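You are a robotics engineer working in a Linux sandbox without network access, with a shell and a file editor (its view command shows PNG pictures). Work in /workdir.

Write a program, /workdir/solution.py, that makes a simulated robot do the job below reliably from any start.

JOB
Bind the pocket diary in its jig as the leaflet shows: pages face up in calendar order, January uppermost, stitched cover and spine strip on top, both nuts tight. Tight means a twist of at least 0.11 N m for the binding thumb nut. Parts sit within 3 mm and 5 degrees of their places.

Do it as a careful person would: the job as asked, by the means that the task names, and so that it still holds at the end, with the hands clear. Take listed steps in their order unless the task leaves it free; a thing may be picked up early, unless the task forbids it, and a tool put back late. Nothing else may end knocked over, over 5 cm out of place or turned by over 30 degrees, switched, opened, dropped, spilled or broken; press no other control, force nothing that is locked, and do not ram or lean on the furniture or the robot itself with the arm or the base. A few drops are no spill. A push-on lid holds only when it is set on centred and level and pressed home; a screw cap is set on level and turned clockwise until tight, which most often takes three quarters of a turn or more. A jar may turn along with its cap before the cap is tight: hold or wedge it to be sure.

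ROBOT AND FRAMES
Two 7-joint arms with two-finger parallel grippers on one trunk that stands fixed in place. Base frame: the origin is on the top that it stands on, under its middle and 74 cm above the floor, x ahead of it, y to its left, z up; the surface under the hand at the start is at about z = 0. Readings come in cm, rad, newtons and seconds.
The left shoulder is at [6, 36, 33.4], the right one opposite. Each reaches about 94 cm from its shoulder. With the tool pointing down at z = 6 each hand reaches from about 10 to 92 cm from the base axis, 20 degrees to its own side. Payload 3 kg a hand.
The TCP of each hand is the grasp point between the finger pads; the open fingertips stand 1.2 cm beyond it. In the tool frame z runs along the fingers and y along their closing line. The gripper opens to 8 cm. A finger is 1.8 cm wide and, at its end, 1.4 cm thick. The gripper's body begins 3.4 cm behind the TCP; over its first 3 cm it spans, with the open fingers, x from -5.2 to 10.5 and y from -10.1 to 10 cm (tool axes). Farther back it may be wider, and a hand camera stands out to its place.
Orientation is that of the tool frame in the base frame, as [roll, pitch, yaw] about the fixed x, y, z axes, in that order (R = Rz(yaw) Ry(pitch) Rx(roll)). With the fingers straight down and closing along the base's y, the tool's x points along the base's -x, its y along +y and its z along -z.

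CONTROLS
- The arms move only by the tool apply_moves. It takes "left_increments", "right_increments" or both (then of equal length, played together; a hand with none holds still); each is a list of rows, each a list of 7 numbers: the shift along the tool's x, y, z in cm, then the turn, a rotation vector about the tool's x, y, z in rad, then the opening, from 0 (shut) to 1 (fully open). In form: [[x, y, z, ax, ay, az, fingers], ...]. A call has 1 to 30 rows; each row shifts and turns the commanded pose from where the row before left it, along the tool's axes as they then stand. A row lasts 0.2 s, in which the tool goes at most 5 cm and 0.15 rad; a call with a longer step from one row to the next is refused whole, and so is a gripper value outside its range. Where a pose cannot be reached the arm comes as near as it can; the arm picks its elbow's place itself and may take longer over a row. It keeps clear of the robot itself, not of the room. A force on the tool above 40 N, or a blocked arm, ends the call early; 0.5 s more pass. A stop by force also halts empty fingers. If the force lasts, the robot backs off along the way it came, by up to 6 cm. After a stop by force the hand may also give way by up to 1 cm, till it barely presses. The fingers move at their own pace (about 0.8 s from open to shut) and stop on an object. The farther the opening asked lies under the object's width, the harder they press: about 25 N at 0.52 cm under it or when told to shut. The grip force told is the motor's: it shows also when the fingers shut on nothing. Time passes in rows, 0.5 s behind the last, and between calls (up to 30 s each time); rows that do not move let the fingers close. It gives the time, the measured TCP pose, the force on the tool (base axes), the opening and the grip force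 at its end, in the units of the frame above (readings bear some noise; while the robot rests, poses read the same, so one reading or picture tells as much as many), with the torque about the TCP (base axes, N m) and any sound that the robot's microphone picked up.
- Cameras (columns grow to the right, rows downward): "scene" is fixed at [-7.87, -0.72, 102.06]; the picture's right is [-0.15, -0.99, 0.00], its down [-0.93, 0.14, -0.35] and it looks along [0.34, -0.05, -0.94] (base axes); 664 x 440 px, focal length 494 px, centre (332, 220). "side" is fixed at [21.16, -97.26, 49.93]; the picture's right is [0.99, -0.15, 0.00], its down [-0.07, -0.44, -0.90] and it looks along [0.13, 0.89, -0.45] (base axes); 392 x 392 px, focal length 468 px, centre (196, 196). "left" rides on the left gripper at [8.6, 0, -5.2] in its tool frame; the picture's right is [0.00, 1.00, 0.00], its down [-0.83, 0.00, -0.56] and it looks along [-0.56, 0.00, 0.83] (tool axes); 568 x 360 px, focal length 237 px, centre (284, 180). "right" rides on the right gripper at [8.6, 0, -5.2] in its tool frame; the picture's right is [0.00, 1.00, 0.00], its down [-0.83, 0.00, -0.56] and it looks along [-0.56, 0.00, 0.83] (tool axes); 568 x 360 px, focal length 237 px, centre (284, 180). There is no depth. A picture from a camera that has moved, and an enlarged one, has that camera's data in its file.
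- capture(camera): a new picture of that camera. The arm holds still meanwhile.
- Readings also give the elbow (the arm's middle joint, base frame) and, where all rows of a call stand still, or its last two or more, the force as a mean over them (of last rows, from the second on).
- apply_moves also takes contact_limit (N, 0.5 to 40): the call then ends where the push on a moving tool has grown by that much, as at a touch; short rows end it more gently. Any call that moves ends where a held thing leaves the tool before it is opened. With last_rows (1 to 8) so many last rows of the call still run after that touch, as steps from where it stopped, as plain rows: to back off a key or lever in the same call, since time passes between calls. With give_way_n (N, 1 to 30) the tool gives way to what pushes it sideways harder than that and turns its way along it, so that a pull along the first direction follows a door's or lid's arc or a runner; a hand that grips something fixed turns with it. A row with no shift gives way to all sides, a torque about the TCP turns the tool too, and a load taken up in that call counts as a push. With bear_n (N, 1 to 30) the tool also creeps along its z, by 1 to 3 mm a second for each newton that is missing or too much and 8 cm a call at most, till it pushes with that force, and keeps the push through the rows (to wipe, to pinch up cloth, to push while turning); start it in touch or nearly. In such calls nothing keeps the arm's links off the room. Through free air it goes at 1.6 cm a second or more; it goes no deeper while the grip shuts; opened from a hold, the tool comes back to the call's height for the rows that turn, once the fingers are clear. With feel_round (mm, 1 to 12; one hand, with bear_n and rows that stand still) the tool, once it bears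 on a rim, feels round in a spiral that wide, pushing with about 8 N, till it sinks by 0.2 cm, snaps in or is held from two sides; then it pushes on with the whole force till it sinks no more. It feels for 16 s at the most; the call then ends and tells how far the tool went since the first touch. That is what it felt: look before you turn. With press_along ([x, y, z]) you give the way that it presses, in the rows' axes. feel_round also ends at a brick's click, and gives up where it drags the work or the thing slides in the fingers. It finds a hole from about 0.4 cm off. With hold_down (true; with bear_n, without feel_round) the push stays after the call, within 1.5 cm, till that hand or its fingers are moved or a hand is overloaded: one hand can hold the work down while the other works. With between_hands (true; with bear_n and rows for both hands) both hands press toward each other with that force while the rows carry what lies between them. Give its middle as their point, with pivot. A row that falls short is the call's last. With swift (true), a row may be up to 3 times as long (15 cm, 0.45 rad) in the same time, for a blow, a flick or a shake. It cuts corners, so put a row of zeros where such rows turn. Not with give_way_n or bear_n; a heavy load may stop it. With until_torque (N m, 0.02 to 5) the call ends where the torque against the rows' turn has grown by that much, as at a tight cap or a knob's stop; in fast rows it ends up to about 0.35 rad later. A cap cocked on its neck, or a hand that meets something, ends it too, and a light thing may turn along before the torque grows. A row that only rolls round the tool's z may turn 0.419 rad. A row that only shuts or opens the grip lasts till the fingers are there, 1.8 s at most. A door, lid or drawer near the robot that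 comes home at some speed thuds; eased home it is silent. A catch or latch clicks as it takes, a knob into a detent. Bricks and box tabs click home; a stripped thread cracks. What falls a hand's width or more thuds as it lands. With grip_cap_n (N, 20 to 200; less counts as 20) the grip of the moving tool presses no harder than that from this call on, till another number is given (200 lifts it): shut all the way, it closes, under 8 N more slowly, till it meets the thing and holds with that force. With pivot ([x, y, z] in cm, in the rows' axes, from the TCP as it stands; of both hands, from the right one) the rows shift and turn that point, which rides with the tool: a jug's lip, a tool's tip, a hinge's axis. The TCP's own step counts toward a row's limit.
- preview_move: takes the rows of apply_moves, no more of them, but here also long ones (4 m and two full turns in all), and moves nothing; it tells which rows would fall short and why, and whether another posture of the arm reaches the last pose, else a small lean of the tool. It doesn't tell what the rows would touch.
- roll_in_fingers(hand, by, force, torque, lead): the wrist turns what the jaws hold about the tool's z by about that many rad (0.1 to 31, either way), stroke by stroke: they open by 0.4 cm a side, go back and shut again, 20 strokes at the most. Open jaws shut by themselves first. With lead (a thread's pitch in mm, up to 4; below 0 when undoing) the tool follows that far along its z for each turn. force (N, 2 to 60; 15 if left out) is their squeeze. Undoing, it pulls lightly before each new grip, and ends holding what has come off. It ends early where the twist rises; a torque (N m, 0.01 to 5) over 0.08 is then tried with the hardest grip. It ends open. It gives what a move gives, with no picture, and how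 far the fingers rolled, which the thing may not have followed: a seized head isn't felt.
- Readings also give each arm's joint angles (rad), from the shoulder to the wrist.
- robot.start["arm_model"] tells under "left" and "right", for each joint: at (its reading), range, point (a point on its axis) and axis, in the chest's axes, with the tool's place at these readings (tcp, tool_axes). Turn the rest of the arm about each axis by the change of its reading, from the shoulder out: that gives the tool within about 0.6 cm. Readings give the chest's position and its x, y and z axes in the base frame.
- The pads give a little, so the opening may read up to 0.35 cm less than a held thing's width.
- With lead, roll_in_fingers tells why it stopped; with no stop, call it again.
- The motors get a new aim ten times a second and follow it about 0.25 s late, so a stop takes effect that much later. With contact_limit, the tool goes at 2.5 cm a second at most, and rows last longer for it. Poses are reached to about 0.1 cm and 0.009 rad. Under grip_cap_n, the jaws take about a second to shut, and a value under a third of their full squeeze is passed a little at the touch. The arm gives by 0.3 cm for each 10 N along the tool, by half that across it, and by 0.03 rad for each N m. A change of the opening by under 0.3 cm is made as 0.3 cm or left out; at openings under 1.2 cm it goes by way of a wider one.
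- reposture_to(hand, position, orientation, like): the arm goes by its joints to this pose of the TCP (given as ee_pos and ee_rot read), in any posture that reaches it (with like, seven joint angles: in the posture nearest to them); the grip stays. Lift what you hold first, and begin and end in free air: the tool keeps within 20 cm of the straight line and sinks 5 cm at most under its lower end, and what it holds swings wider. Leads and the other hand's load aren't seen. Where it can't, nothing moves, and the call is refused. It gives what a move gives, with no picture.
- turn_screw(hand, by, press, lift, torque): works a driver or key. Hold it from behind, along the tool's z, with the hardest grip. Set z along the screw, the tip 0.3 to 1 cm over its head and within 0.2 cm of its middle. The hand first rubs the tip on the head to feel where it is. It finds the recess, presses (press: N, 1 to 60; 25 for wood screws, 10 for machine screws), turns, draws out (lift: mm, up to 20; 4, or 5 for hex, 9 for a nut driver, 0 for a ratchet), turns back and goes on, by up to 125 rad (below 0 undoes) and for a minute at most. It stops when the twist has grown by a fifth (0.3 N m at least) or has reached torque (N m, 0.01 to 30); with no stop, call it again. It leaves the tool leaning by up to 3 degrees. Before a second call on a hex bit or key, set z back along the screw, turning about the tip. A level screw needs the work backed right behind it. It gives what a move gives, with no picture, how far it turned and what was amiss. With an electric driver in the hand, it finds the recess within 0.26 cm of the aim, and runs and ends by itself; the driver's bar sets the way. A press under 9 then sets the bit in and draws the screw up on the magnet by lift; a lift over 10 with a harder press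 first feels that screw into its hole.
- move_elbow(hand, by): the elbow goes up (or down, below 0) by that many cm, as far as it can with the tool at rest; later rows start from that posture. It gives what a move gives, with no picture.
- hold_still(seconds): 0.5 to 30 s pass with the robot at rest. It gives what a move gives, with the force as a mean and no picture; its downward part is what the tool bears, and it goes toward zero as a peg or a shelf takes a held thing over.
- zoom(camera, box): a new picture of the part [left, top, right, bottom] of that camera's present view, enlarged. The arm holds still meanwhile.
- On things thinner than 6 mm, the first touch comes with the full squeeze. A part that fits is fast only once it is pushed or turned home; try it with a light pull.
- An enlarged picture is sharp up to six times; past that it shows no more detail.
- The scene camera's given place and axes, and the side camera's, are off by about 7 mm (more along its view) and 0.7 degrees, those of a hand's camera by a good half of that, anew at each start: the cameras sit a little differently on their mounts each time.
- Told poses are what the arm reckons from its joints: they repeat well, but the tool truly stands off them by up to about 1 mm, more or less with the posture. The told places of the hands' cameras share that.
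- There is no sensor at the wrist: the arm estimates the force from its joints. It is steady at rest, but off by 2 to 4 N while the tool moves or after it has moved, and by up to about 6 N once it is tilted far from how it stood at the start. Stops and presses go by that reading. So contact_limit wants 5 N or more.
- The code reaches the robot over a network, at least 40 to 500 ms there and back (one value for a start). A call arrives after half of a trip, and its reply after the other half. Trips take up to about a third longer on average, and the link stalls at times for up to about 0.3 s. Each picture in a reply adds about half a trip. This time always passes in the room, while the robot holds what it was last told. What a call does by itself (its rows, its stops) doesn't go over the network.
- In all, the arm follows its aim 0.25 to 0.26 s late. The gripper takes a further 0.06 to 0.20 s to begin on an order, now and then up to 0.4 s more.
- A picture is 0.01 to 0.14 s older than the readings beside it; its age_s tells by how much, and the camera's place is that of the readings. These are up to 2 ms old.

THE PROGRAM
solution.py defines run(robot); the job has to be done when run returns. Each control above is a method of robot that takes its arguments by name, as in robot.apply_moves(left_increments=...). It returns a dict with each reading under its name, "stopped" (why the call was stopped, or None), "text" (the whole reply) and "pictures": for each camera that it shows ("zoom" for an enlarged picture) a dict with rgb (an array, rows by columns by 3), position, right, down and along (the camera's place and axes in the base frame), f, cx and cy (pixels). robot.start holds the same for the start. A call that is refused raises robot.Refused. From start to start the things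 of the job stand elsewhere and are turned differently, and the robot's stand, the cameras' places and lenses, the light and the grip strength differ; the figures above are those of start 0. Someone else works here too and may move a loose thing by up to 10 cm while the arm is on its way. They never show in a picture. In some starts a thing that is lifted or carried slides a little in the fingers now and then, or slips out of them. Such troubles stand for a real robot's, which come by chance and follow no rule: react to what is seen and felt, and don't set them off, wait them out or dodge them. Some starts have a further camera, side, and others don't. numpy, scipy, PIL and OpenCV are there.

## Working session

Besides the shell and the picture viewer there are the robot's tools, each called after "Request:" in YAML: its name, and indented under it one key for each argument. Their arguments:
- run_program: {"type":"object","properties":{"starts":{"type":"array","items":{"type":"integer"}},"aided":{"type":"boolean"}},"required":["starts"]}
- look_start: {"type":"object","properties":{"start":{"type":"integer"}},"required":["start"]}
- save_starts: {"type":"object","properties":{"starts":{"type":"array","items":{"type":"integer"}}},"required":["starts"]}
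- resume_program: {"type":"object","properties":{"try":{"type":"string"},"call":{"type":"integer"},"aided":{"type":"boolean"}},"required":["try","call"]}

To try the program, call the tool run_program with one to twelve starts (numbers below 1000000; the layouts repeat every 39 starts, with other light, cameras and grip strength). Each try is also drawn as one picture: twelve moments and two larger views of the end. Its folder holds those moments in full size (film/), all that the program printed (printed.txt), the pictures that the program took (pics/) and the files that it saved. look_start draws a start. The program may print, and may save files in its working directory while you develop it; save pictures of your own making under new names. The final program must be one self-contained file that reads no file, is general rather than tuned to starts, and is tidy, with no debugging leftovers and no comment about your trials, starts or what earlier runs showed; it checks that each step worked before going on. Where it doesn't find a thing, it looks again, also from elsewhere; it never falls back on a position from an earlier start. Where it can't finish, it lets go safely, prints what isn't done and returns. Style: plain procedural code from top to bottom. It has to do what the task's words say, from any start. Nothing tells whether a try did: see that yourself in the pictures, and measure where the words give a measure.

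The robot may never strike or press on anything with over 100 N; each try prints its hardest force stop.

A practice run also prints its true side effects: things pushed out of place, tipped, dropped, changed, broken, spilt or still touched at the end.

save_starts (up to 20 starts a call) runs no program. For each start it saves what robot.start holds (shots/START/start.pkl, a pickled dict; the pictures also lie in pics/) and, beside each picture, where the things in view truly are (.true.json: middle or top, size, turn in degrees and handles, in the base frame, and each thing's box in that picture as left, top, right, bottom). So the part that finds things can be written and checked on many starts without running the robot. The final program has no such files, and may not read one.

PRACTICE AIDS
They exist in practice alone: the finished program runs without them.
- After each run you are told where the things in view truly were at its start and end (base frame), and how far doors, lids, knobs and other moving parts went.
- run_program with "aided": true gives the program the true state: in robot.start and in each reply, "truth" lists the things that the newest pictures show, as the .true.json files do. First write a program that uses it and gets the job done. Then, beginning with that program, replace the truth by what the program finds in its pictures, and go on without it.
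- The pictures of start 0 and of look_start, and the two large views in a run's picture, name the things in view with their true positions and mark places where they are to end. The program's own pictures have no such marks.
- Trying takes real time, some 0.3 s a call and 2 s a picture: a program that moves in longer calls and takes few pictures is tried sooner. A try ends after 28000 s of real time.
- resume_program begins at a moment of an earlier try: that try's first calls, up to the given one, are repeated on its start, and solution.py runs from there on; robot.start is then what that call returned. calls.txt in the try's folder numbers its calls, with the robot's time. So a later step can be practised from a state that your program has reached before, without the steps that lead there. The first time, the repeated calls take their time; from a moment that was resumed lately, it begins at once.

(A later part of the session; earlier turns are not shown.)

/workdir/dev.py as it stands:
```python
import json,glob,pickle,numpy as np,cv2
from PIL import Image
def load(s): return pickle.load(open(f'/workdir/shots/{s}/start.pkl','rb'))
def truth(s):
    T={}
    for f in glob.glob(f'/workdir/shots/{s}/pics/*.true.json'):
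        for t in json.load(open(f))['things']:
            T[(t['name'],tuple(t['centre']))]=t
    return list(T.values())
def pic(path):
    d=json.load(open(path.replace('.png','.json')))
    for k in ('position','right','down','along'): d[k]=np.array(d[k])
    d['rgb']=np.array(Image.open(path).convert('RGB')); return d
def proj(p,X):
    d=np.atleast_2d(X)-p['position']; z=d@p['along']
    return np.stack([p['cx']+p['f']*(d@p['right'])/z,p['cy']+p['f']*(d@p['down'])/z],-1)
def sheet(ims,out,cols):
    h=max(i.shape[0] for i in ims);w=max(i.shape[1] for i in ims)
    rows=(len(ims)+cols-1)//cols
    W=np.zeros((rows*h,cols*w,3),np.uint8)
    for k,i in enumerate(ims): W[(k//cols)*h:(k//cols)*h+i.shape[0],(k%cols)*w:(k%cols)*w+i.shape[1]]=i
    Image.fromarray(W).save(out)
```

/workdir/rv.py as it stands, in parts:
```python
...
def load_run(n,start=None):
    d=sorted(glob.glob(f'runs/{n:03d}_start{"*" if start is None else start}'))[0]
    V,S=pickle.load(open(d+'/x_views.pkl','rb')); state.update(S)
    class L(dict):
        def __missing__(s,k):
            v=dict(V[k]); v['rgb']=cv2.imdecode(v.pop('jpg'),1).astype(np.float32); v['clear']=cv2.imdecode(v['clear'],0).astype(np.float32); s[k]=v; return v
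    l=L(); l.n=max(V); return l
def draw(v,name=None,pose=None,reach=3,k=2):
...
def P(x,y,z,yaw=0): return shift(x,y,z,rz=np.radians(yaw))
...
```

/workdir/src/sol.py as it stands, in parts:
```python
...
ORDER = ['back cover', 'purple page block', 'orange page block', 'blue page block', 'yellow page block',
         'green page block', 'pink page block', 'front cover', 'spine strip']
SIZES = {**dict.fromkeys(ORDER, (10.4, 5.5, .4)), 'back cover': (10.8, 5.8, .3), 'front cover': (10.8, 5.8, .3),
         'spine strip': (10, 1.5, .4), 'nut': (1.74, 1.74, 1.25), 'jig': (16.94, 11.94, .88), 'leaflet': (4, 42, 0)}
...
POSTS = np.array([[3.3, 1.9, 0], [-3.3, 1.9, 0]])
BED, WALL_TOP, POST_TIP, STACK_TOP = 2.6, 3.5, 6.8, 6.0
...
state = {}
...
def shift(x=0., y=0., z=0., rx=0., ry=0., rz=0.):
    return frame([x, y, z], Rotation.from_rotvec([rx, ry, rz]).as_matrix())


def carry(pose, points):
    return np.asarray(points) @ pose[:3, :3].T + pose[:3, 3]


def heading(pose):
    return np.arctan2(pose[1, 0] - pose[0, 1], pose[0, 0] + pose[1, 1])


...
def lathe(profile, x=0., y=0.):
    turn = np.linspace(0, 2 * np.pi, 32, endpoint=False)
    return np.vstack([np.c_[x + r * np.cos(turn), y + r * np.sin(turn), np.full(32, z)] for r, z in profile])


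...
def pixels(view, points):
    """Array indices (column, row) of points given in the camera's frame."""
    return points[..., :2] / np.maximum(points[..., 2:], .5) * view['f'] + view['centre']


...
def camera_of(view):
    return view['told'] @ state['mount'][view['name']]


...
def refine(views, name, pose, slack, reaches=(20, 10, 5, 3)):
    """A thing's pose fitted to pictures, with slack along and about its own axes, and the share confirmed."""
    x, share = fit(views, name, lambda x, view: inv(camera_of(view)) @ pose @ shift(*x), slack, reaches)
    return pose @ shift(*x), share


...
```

View /workdir/view/a.png

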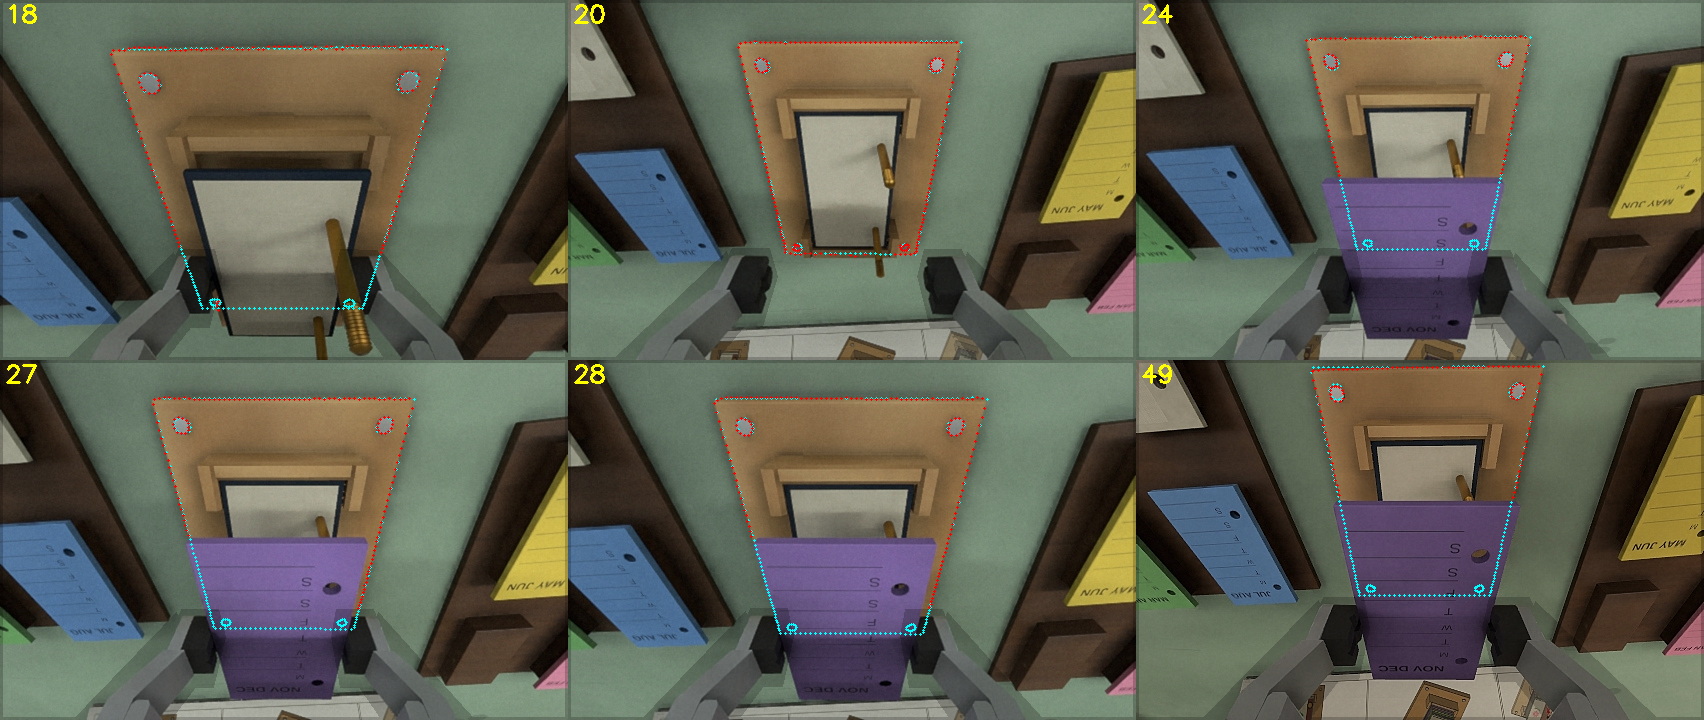

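```bash
cd /workdir && cat > t9.py <<'E'
from rv import *
import re
_m=model_of
def model_of(name):
    if name=='posts':
        return [(lathe([(.25, LOW), (.25, POST_TIP - .25), (.18, POST_TIP - .07), (.01, POST_TIP)],*p[:2]), 'nut') for p in POSTS]
    return _m(name)
import rv; rv.model_of=model_of
ims=[]
for s in (1,2,3):
    V=load_run(20,s)
    txt=open(f'runs/020_start{s}/printed.txt').read().split('\n')
    k=0
    for i,l in enumerate(txt):
        if 'is_seated True' in l:
            n=int(re.search(r'\(v(\d+)\)',txt[i-1]).group(1)); name=ORDER[k]; k+=1
            v=V[n]
            LOW=rv.LOW=BED+sum(SIZES[m][2] for m in ORDER[:k])
            jig,sh=refine([v],'jig',state['jig'],(.15,.15,.1,0,0,.003),(6,3))
            top,s3=refine([v],name,jig@shift(0,1.9*(k==9),LOW-SIZES[name][2]),(.15,.15,0,0,0,.02),(6,3))
            ps,s2=refine([v],'posts',jig,(.15,.15,0,0,0,.02),(6,3))
            r=inv(jig)@ps; t=inv(jig)@top
            print(s,n,v['name'][0],name[:6].ljust(6),'jig',jig[:3,3].round(2),round(sh,2),'posts',r[:2,3].round(2),round(np.degrees(heading(r)),1),round(s2,2),'top',t[:2,3].round(2),round(np.degrees(heading(t)),1),round(s3,2))
            if k in(1,4): ims.append(draw(v,'posts',ps,3,3)[250:900,550:1150])
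sheet(ims,'view/a.png',3)
E
python3 t9.py
```

```text
1 20 l back c jig [ 31.55 -14.98  -0.01] 0.9 posts [0.03 0.06] -0.2 0.95 top [0.01 0.04] -0.1 0.9
1 29 r purple jig [ 31.56 -15.06  -0.04] 1.0 posts [0.08 0.02] 0.2 0.39 top [0.02 0.1 ] -0.2 0.94
1 41 r orange jig [ 31.61 -15.04  -0.02] 0.88 posts [ 0.06 -0.01] -0.2 0.45 top [ 0.14 -0.01] -0.0 0.87
1 50 r blue p jig [ 31.6  -15.05  -0.01] 0.9 posts [ 0.03 -0.01] -0.1 0.7 top [0.11 0.  ] -0.1 0.87
1 59 r yellow jig [ 31.63 -15.03  -0.03] 0.89 posts [-0.01  0.06] -1.0 0.33 top [0.09 0.03] 0.0 0.93
1 68 r green  jig [ 31.57 -15.03  -0.07] 0.88 posts [0.06 0.  ] -0.1 0.52 top [0.07 0.04] -0.1 0.9
1 80 r pink p jig [ 31.55 -15.02  -0.08] 0.89 posts [0.08 0.01] -0.1 0.69 top [0.14 0.06] 0.2 0.82
1 95 r front  jig [ 31.52 -15.04  -0.07] 0.98 posts [0.09 0.  ] 0.6 0.83 top [0.03 0.02] 0.5 1.0
1 105 r spine  jig [ 31.62 -15.03   0.04] 0.84 posts [0.09 0.03] 0.1 0.75 top [-0.01  1.91] 0.2 0.9
2 22 l back c jig [31.55 -5.04  0.01] 0.9 posts [ 0.02 -0.03] 0.0 0.83 top [ 0.01 -0.  ] 0.1 0.9
2 37 r purple jig [31.41 -4.97  0.07] 0.97 posts [ 0.05 -0.01] -0.1 0.49 top [ 0.03 -0.01] -0.3 0.93
2 46 r orange jig [31.4 -5.  -0. ] 0.9 posts [ 0.07 -0.01] -0.1 0.43 top [0.13 0.02] 0.1 0.81
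2 55 r blue p jig [31.41 -5.01 -0.  ] 0.9 posts [ 0.06 -0.02] -0.1 0.66 top [0.04 0.01] -0.5 0.87
2 66 r yellow jig [31.4  -4.99  0.  ] 0.89 posts [0.04 0.01] -0.4 0.28 top [ 0.03 -0.03] -0.0 0.83
2 75 r green  jig [31.41 -5.    0.01] 0.89 posts [ 0.04 -0.01] -0.1 0.45 top [ 0.05 -0.03] 0.1 0.96
2 84 r pink p jig [31.4  -5.   -0.02] 0.9 posts [ 0.05 -0.01] -0.1 0.64 top [-0.03 -0.01] -0.1 0.92
2 93 r front  jig [31.41 -4.97  0.02] 0.87 posts [ 0.03 -0.02] -0.1 0.71 top [0.06 0.  ] 0.4 0.95
2 102 r spine  jig [31.4  -4.97  0.01] 0.79 posts [-0.03 -0.02] 0.0 0.67 top [-0.04  1.86] -0.5 0.91
3 20 l back c jig [31.59 14.83  0.  ] 0.93 posts [-0.04 -0.  ] -0.1 0.93 top [-0.05 -0.02] 0.0 0.9
3 55 r purple jig [31.59 14.94  0.01] 0.91 posts [ 0.08 -0.03] 0.0 0.47 top [ 0.08 -0.03] 0.3 0.86
3 75 l orange jig [31.56 14.82  0.09] 0.96 posts [0.02 0.  ] -0.1 0.45 top [-0.03  0.08] -0.1 0.95
```

View /workdir/view/a.png

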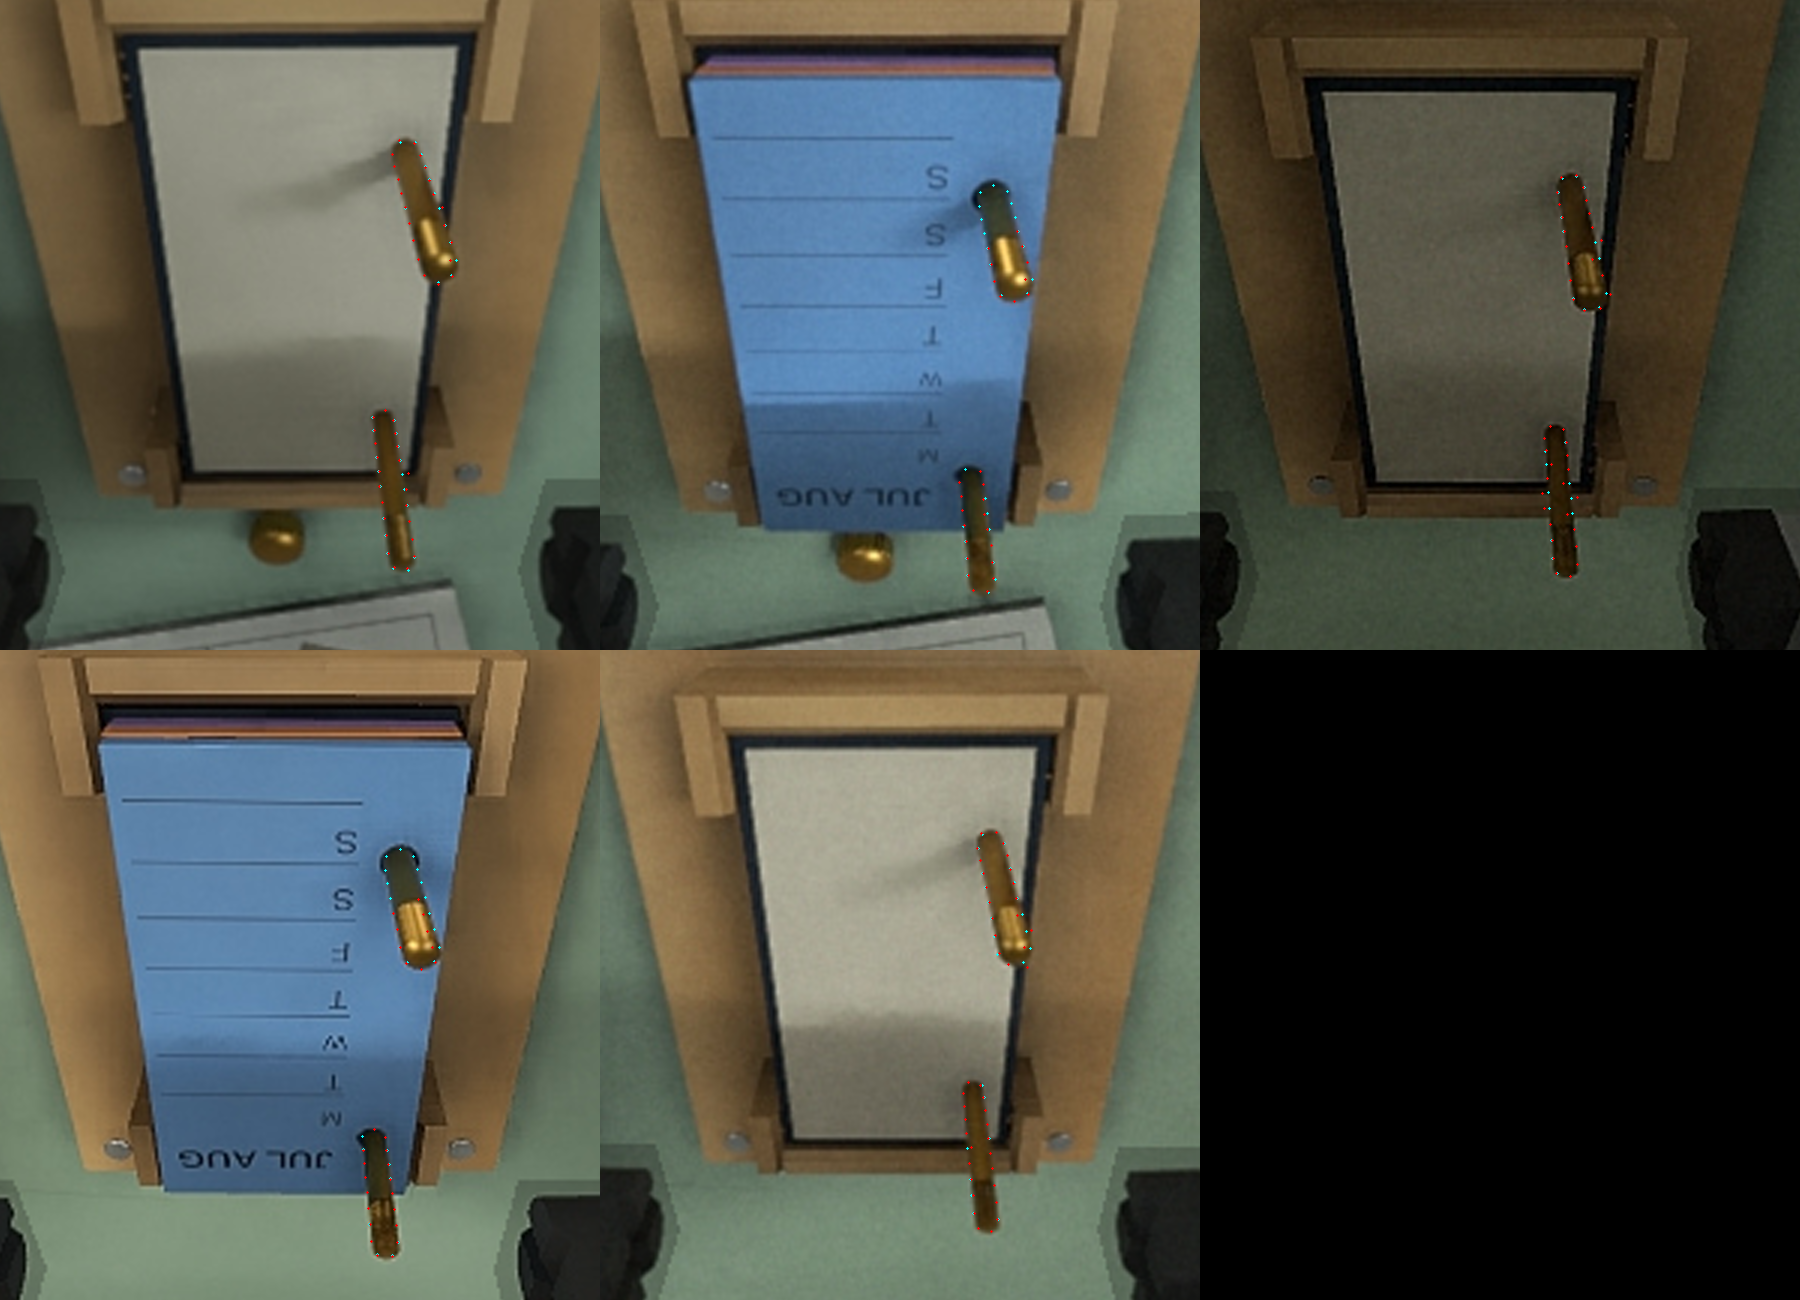

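```bash
cd /workdir && grep -n -A400 -m1 "spot.* nut" runs/020_start2/printed.txt | grep -v -E "preview|fingers" | sed -E 's/ T\[.*//; s/\| .*F/F/' | cut -c1-150 | grep -E "start_nut|set_down|refine \(v[0-9]+\) (nut|post).*|roll|tighten|grip" | awk 'NR<45' 
```

```text
313-444s c297     refine (v104) nut ([6.21 -12.93 -0.00 y-0.1 l0.0],1.00) d [-0.04  0.07 -0.  ]
314-444s c297     refine (v104) nut ([6.21 -12.93 -0.00 y-0.1 l0.0],1.00) d [ 0.  0. -0.]
315-444s c297     refine (v104) nut ([6.21 -12.93 -0.00 y-0.1 l0.0],1.00) d [ 0.  0. -0.]
338-482s c320     refine (v108) nut ([15.80 -12.29 -0.00 y-0.3 l0.0],0.99) d [ 0.05  0.21 -0.  ]
339-482s c320     refine (v108) nut ([15.80 -12.29 -0.00 y-0.3 l0.0],0.99) d [ 0.  0. -0.]
340-482s c320     refine (v108) nut ([15.80 -12.29 -0.00 y-0.3 l0.0],0.99) d [ 0. -0. -0.]
346-491s c325     refine (v110) nut ([15.89 -12.34 0.00 y-0.6 l0.0],0.92) d [ 0.07 -0.05  0.  ]
348-495s c327   start_nut [34.76 -3.13 0.00 y-0.2 l0.0] [-0.06 -0.04 1.35 y-0.2 l0.6]
349-499s c333     refine (v111) nut ([34.63 -3.13 8.44 y0.4 l0.3],0.51) d [-0.06 -0.06 -0.  ]
350-499s c333     refine (v111) post ([34.77 -3.18 0.00 y-0.2 l0.0],0.62) d [ 0.01 -0.05  0.  ] 
351-501s c335     refine (v112) nut ([34.82 -3.14 7.92 y0.5 l0.3],0.45) d [-0.03 -0.01 -0.  ]
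352-501s c335    set_down nut [-0.06 -0.04 1.35 y-0.2 l0.6]
355-512s c342    = set_down [40.00 6.00 0.00 y0.5 l0.0]
356-512s c342   = start_nut None
364-526s c348     refine (v114) nut ([39.90 6.05 -0.00 y-0.1 l0.0],1.00) d [-0.1   0.05 -0.  ]
365-526s c348     refine (v114) nut ([39.90 6.05 -0.00 y-0.1 l0.0],1.00) d [-0.  0. -0.]
366-526s c348     refine (v114) nut ([39.90 6.05 -0.00 y-0.2 l0.0],1.00) d [-0.  0. -0.]
372-536s c353     refine (v116) nut ([39.94 6.02 -0.00 y-0.0 l0.0],0.83) d [ 0.03 -0.03  0.  ]
374-539s c355   start_nut [34.76 -3.13 0.00 y-0.2 l0.0] [-0.06 0.01 1.36 y-0.2 l0.4]
375-543s c361     refine (v117) nut ([34.76 -3.22 8.33 y0.4 l0.1],0.48) d [-0.04 -0.05 -0.  ]
376-543s c361    set_down nut [-0.06 0.01 1.36 y-0.2 l0.4]
379-554s c368    = set_down [44.00 18.00 0.00 y0.4 l0.0]
380-554s c368   = start_nut None
388-569s c374     refine (v119) nut ([43.82 17.97 -0.00 y-0.0 l0.0],0.96) d [-0.18 -0.03 -0.  ]
389-569s c374     refine (v119) nut ([43.82 17.97 -0.00 y-0.0 l0.0],0.96) d [-0.  0. -0.]
390-569s c374     refine (v119) nut ([43.82 17.97 -0.00 y-0.0 l0.0],0.96) d [-0. -0. -0.]
396-577s c379     refine (v121) nut ([43.88 17.99 -0.00 y-0.2 l0.0],0.77) d [ 0.01  0.03 -0.  ]
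398-581s c381   start_nut [34.76 -3.13 0.00 y-0.2 l0.0] [-0.01 0.04 1.33 y0.2 l0.2]
399-585s c387     refine (v122) nut ([34.61 -3.11 8.26 y-0.7 l0.0],0.61) d [ 0.03 -0.05 -0.  ]
400-585s c387     refine (v122) post ([34.77 -3.15 0.00 y-0.2 l0.0],0.41) d [ 0.01 -0.02  0.  ] 
401-587s c389     refine (v123) nut ([34.74 -3.16 7.96 y-0.7 l0.0],0.69) d [ 0.04 -0.07 -0.  ]
402-587s c389     refine (v123) post ([34.76 -3.18 0.00 y-0.2 l0.0],0.62) d [-0.01 -0.03 -0.  ] 
403-589s c391     refine (v124) nut ([34.76 -3.11 7.84 y-0.7 l0.0],0.53) d [ 0.03 -0.03 -0.  ]
404-589s c391     refine (v124) post ([34.76 -3.16 -0.00 y-0.2 l0.0],0.53) d [-0.    0.02 -0.  ] 
406-593s c392   = start_nut [34.76 -3.16 -0.00 y-0.2 l0.0]
409-633s c393    = roll (False,2.00)
413-696s c396    = roll (False,2.00)
415-741s c399    = roll (False,2.00)
419-781s c402    = roll (True,0.81)
423-786s c404   tighten [34.76 -3.16 -0.00 y-0.2 l0.0]
433-807s c420   = tighten None
434-807s c421    refine (v125) nut ([34.78 -3.18 6.10 y-0.2 l0.0],0.51) d [ 0.02 -0.02  0.1 ]
```

```bash
cd /workdir && python3 -c "
import json,numpy as np
L=json.load(open('layouts.json'))
for k,l in L.items():
    if int(k)>38: continue
    n=[t[1] for t in l['things'] if 'nut' in t[0]]
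    r=min((min(np.hypot(t[1][0]-6,abs(t[1][1])-36) for t in l['things'] if 'nut' not in t[0])),99)
    print(k,'jig',l['jig'][0],'nuts',n,'rmin',round(r))
"
```

```text
0 jig [31.9, -4.5] nuts [[47.4, -21.9, 0.6], [38.3, -49.5, 0.6]] rmin 19
1 jig [30.6, -14.4] nuts [[42.6, -15.8, 0.6], [20.8, -21.0, 0.6]] rmin 16
2 jig [29.2, -3.9] nuts [[6.2, -12.9, 0.6], [21.8, -36.8, 0.6]] rmin 23
3 jig [32.1, 15.4] nuts [[15.8, 19.8, 0.6], [19.5, -24.8, 0.6]] rmin 23
4 jig [31.5, 5.5] nuts [[19.4, 3.8, 0.6], [9.4, -23.1, 0.6]] rmin 17
5 jig [30.9, 5.1] nuts [[28.9, -35.1, 0.6], [12.6, -2.4, 0.6]] rmin 17
6 jig [30.1, 0.0] nuts [[16.9, -33.8, 0.6], [45.4, 0.9, 0.6]] rmin 18
7 jig [31.0, 4.9] nuts [[27.6, -36.2, 1.2], [17.7, -8.9, 0.6]] rmin 21
8 jig [31.0, 5.2] nuts [[28.8, -37.3, 0.6], [23.7, -33.6, 0.6]] rmin 19
9 jig [31.9, 5.0] nuts [[37.0, -35.1, 0.6], [14.8, -4.3, 0.6]] rmin 20
10 jig [31.9, -2.9] nuts [[22.3, -35.5, 0.6], [12.9, -1.6, 0.6]] rmin 20
11 jig [32.5, 5.0] nuts [[21.6, -27.0, 0.6], [44.6, 0.3, 0.6]] rmin 23
12 jig [31.1, 3.5] nuts [[37.3, -36.6, 0.6], [16.6, -24.8, 0.6]] rmin 21
13 jig [31.9, -4.5] nuts [[4.7, -19.7, 0.6], [18.7, -1.9, 0.6]] rmin 19
14 jig [28.4, 0.9] nuts [[8.7, -19.7, 0.6], [11.2, -24.1, 0.6]] rmin 14
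15 jig [31.1, 5.4] nuts [[40.3, -35.2, 0.6], [20.3, 2.0, 0.6]] rmin 18
16 jig [32.2, 10.1] nuts [[41.1, -5.1, 0.6], [26.8, -30.3, 0.6]] rmin 20
17 jig [31.0, -1.3] nuts [[13.4, -2.5, 0.6], [34.4, -44.9, 0.6]] rmin 17
18 jig [31.9, 10.6] nuts [[15.7, 13.6, 0.6], [20.1, -28.3, 0.6]] rmin 17
19 jig [30.4, 5.1] nuts [[26.6, -24.9, 0.9], [47.8, -24.1, 0.6]] rmin 18
20 jig [31.2, 4.6] nuts [[47.0, -32.7, 0.6], [6.2, -22.6, 0.6]] rmin 21
21 jig [32.1, -4.2] nuts [[30.4, -48.6, 0.6], [29.1, -43.3, 0.9]] rmin 22
22 jig [30.6, -5.9] nuts [[38.2, -44.2, 0.6], [21.1, -50.5, 0.6]] rmin 18
23 jig [26.6, 0.7] nuts [[28.5, -40.0, 0.6], [2.4, -21.4, 0.6]] rmin 19
24 jig [31.6, 0.1] nuts [[13.2, -18.1, 0.6], [36.6, -43.0, 0.6]] rmin 23
25 jig [31.1, 6.2] nuts [[16.3, -2.9, 0.6], [8.8, -20.6, 0.6]] rmin 22
26 jig [31.6, -4.2] nuts [[43.0, -50.3, 0.6], [42.3, -41.5, 0.6]] rmin 18
27 jig [31.6, 16.0] nuts [[48.0, 11.6, 0.6], [6.6, -15.4, 0.6]] rmin 21
28 jig [32.6, -25.4] nuts [[14.0, -52.7, 0.6], [49.6, -36.4, 0.6]] rmin 18
29 jig [32.2, -25.5] nuts [[25.6, -61.0, 1.2], [10.2, -55.7, 0.6]] rmin 18
30 jig [31.6, -6.1] nuts [[8.4, -1.6, 0.6], [50.7, -24.2, 0.6]] rmin 19
31 jig [31.9, -5.6] nuts [[11.1, -24.5, 0.6], [28.0, -34.1, 0.6]] rmin 21
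32 jig [32.4, 10.6] nuts [[52.4, -19.2, 0.6], [28.2, -29.6, 0.6]] rmin 20
33 jig [31.4, -26.8] nuts [[11.9, -54.1, 0.6], [35.6, -68.0, 0.6]] rmin 20
34 jig [32.2, 4.5] nuts [[26.5, -31.5, 0.9], [38.4, -34.2, 0.8]] rmin 18
35 jig [30.5, -4.6] nuts [[33.2, -48.3, 0.6], [36.7, -43.3, 1.2]] rmin 18
36 jig [31.5, 5.4] nuts [[48.4, -18.8, 0.6], [27.8, -33.9, 0.9]] rmin 21
37 jig [30.2, 3.8] nuts [[10.5, 0.0, 0.6], [39.3, -37.2, 0.6]] rmin 23
38 jig [26.0, 0.7] nuts [[43.1, -12.3, 0.6], [42.1, -4.9, 0.6]] rmin 20
```

```bash
cd /workdir && cat > t9.py <<'E'
from rv import *
V=load_run(20,2)
ims=[]
for i,p in ((111,P(34.63,-3.13,8.44)),(112,P(34.82,-3.14,7.92)),(124,P(34.76,-3.11,7.84)),(125,P(34.78,-3.18,6.05))):
    v=V[i]; im=draw(v,'nut',p,3,2).astype(float)
    c=pixels(v,carry(inv(camera_of(v))@p,[0,0,0]))*2; x,y=c.astype(int)
    ims.append((im[max(y-260,0):y+200,x-220:x+220]*1.8).clip(0,255).astype(np.uint8))
sheet(ims,'view/a.png',4)
E
python3 t9.py
```

```text
(no output)
```

View /workdir/view/a.png

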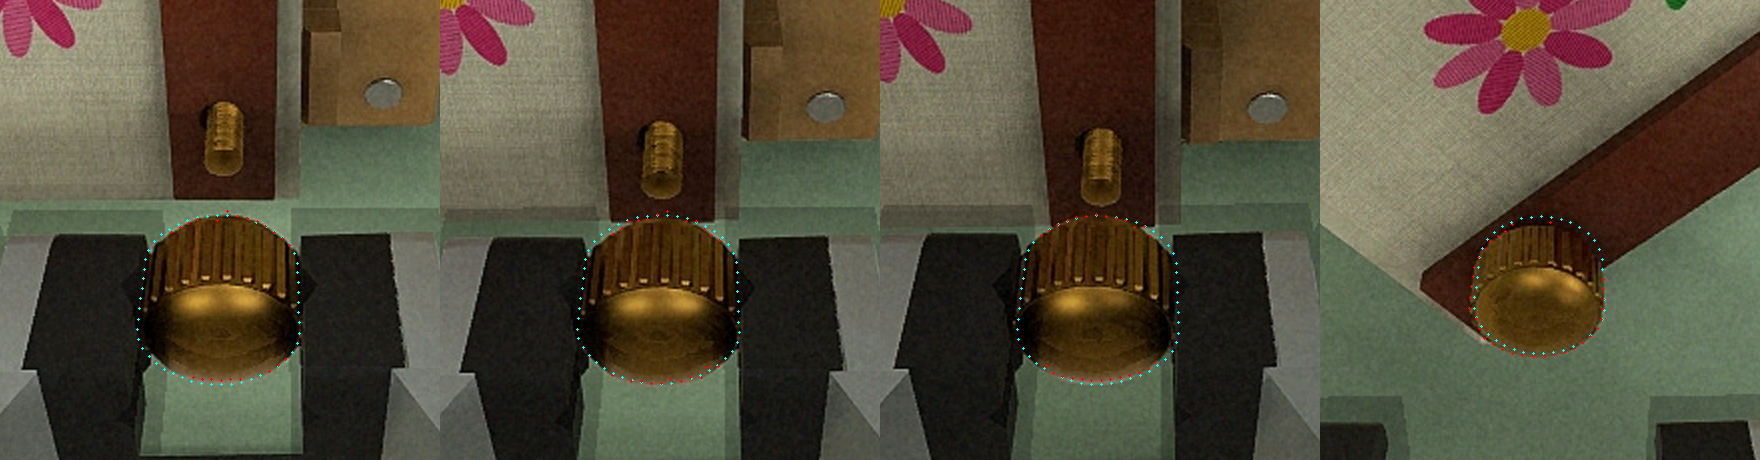

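```bash
cd /workdir && sed -n 306,337p runs/020_start2/printed.txt | cut -c1-170; sed -n 434,470p runs/020_start2/printed.txt | cut -c1-170 | grep -v preview | head -20
```

```text
436s c290       preview left hand would fall short: row 6, 7, 8, 9 (row 6: the arm would meet the robot's body; short by 4.1 cm and 0.0 rad; another posture of the arm re
436s c291       preview left hand would fall short: row 5, 6, 7, 8, 9, 10 (row 5: joint 3, 7 at its end (1 is at the shoulder); short by 0.1 cm and 0.052 rad; another pos
436s c292       preview left hand would fall short: row 5, 6, 7, 8, 9, 10 (row 5: joint 3, 7 at its end (1 is at the shoulder); short by 0.2 cm and 0.297 rad; another pos
436s c293       preview left hand would fall short: row 5, 6, 7, 8, 9, 10 (row 5: joint 3, 7 at its end (1 is at the shoulder); short by 0.2 cm and 0.541 rad; another pos
436s c294       preview left hand would fall short: row 3, 4, 5, 6 (row 3: the arm would meet the robot's body; short by 4.4 cm and 0.0 rad; another posture of the arm re
436s c295     grip left [345.  15.] 0 previews 42
444s c297     spot v104 nut [6.25 -13.00 0.00 y0.0 l0.0] T[6.2, -12.9] z0.0 y142 l0
444s c297     refine (v104) nut ([6.21 -12.93 -0.00 y-0.1 l0.0],1.00) d [-0.04  0.07 -0.  ] T[6.2, -12.9] z0.0 y142 l0
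444s c297     refine (v104) nut ([6.21 -12.93 -0.00 y-0.1 l0.0],1.00) d [ 0.  0. -0.] T[6.2, -12.9] z0.0 y142 l0
444s c297     refine (v104) nut ([6.21 -12.93 -0.00 y-0.1 l0.0],1.00) d [ 0.  0. -0.] T[6.2, -12.9] z0.0 y142 l0
447s c299     refine (v104,v105) nut ([6.24 -12.94 -0.10 y-0.2 l0.0],0.43) d [ 0.03 -0.01 -0.1 ] T[15.8, -12.3] z0.0 y144 l0
447s c299     refine (v104,v105) nut ([6.21 -12.93 -0.00 y-0.2 l0.0],0.43) d [-0.03  0.01 -0.  ] T[15.8, -12.3] z0.0 y144 l0
447s c299     refine (v104,v105) nut ([6.21 -12.93 -0.00 y-0.2 l0.0],0.43) d [-0.  0. -0.] T[15.8, -12.3] z0.0 y144 l0
449s c300     fingers 3.44 -> 3.42 [7.14 -13.12 4.56 y-15.0 l15.0]
451s c302       preview left hand would fall short: row 4, 5, 6, 7 (row 4: the arm would meet the robot's body; short by 4.4 cm and 0.0 rad; another posture of the arm re
451s c303       preview left hand would fall short: row 5, 6, 7, 8 (row 5: the arm would meet the robot's body; short by 4.4 cm and 0.0 rad; another posture of the arm re
451s c304       preview left hand would fall short: row 6, 7, 8, 9 (row 6: the arm would meet the robot's body; short by 4.4 cm and 0.0 rad; another posture of the arm re
451s c305       preview left hand would fall short: row 6, 7, 8, 9 (row 6: the arm would meet the robot's body; short by 4.4 cm and 0.0 rad; another posture of the arm re
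451s c306       preview left hand would fall short: row 6, 7, 8, 9 (row 6: the arm would meet the robot's body; short by 4.2 cm and 0.0 rad; another posture of the arm re
451s c307       preview left hand would fall short: row 5, 6, 7, 8, 9, 10 (row 5: joint 3, 7 at its end (1 is at the shoulder); short by 0.1 cm and 0.07 rad; another post
451s c308       preview left hand would fall short: row 5, 6, 7, 8, 9, 10 (row 5: joint 3, 7 at its end (1 is at the shoulder); short by 0.2 cm and 0.297 rad; another pos
451s c309       preview left hand would fall short: row 6, 7, 8, 9, 10, 11 (row 6: joint 3, 7 at its end (1 is at the shoulder); short by 0.3 cm and 0.576 rad; another po
451s c310       preview left hand would fall short: row 3, 4, 5, 6 (row 3: the arm would meet the robot's body; short by 4.4 cm and 0.0 rad; another posture of the arm re
451s c311     grip left [345.  15.] 0 previews 52
459s c313     spot v106 nut None 
459s c313   = pick None
459s c313   survey
471s c316   = survey v107
471s c316    spot v107 nut [15.75 -12.25 0.00 y0.0 l0.0] T[15.8, -12.3] z0.0 y144 l0
471s c316   pick nut [15.75 -12.25 0.00 y0.0 l0.0]
471s c317     grip left [0. 0.] 0 previews 53
482s c320     spot v108 nut [15.75 -12.50 0.00 y0.0 l0.0] T[15.8, -12.3] z0.0 y144 l0
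807s c421    refine (v125) nut ([34.78 -3.18 6.10 y-0.2 l0.0],0.51) d [ 0.02 -0.02  0.1 ] T[34.9, -3.1] z6.0 y199 l0
807s c421  = fasten [34.76 -3.16 -0.00 y-0.2 l0.0]
807s c421  fasten 1
807s c421    spot v118 nut None 
807s c421   survey
807s c422       ! apply_moves  left hand out of reach, approached as far as the arm can: row 2 (row 2: joint 7 at its end (1 is at the shoulder); short by 3.4 cm and 0.08
815s c424   = survey v126
815s c424    spot v126 nut None 
815s c424   survey
815s c425   = survey v127
815s c425    spot v127 nut None 
821s c428    spot v128 nut [21.75 -36.75 0.00 y0.0 l0.0] T[21.8, -36.8] z0.0 y143 l0
821s c428   pick nut [21.75 -36.75 0.00 y0.0 l0.0]
843s c450       ! apply_moves  left hand out of reach, approached as far as the arm can: row 10 (row 10: the arm would meet the other arm; short by 3.6 cm and 0.0 rad) [2
```

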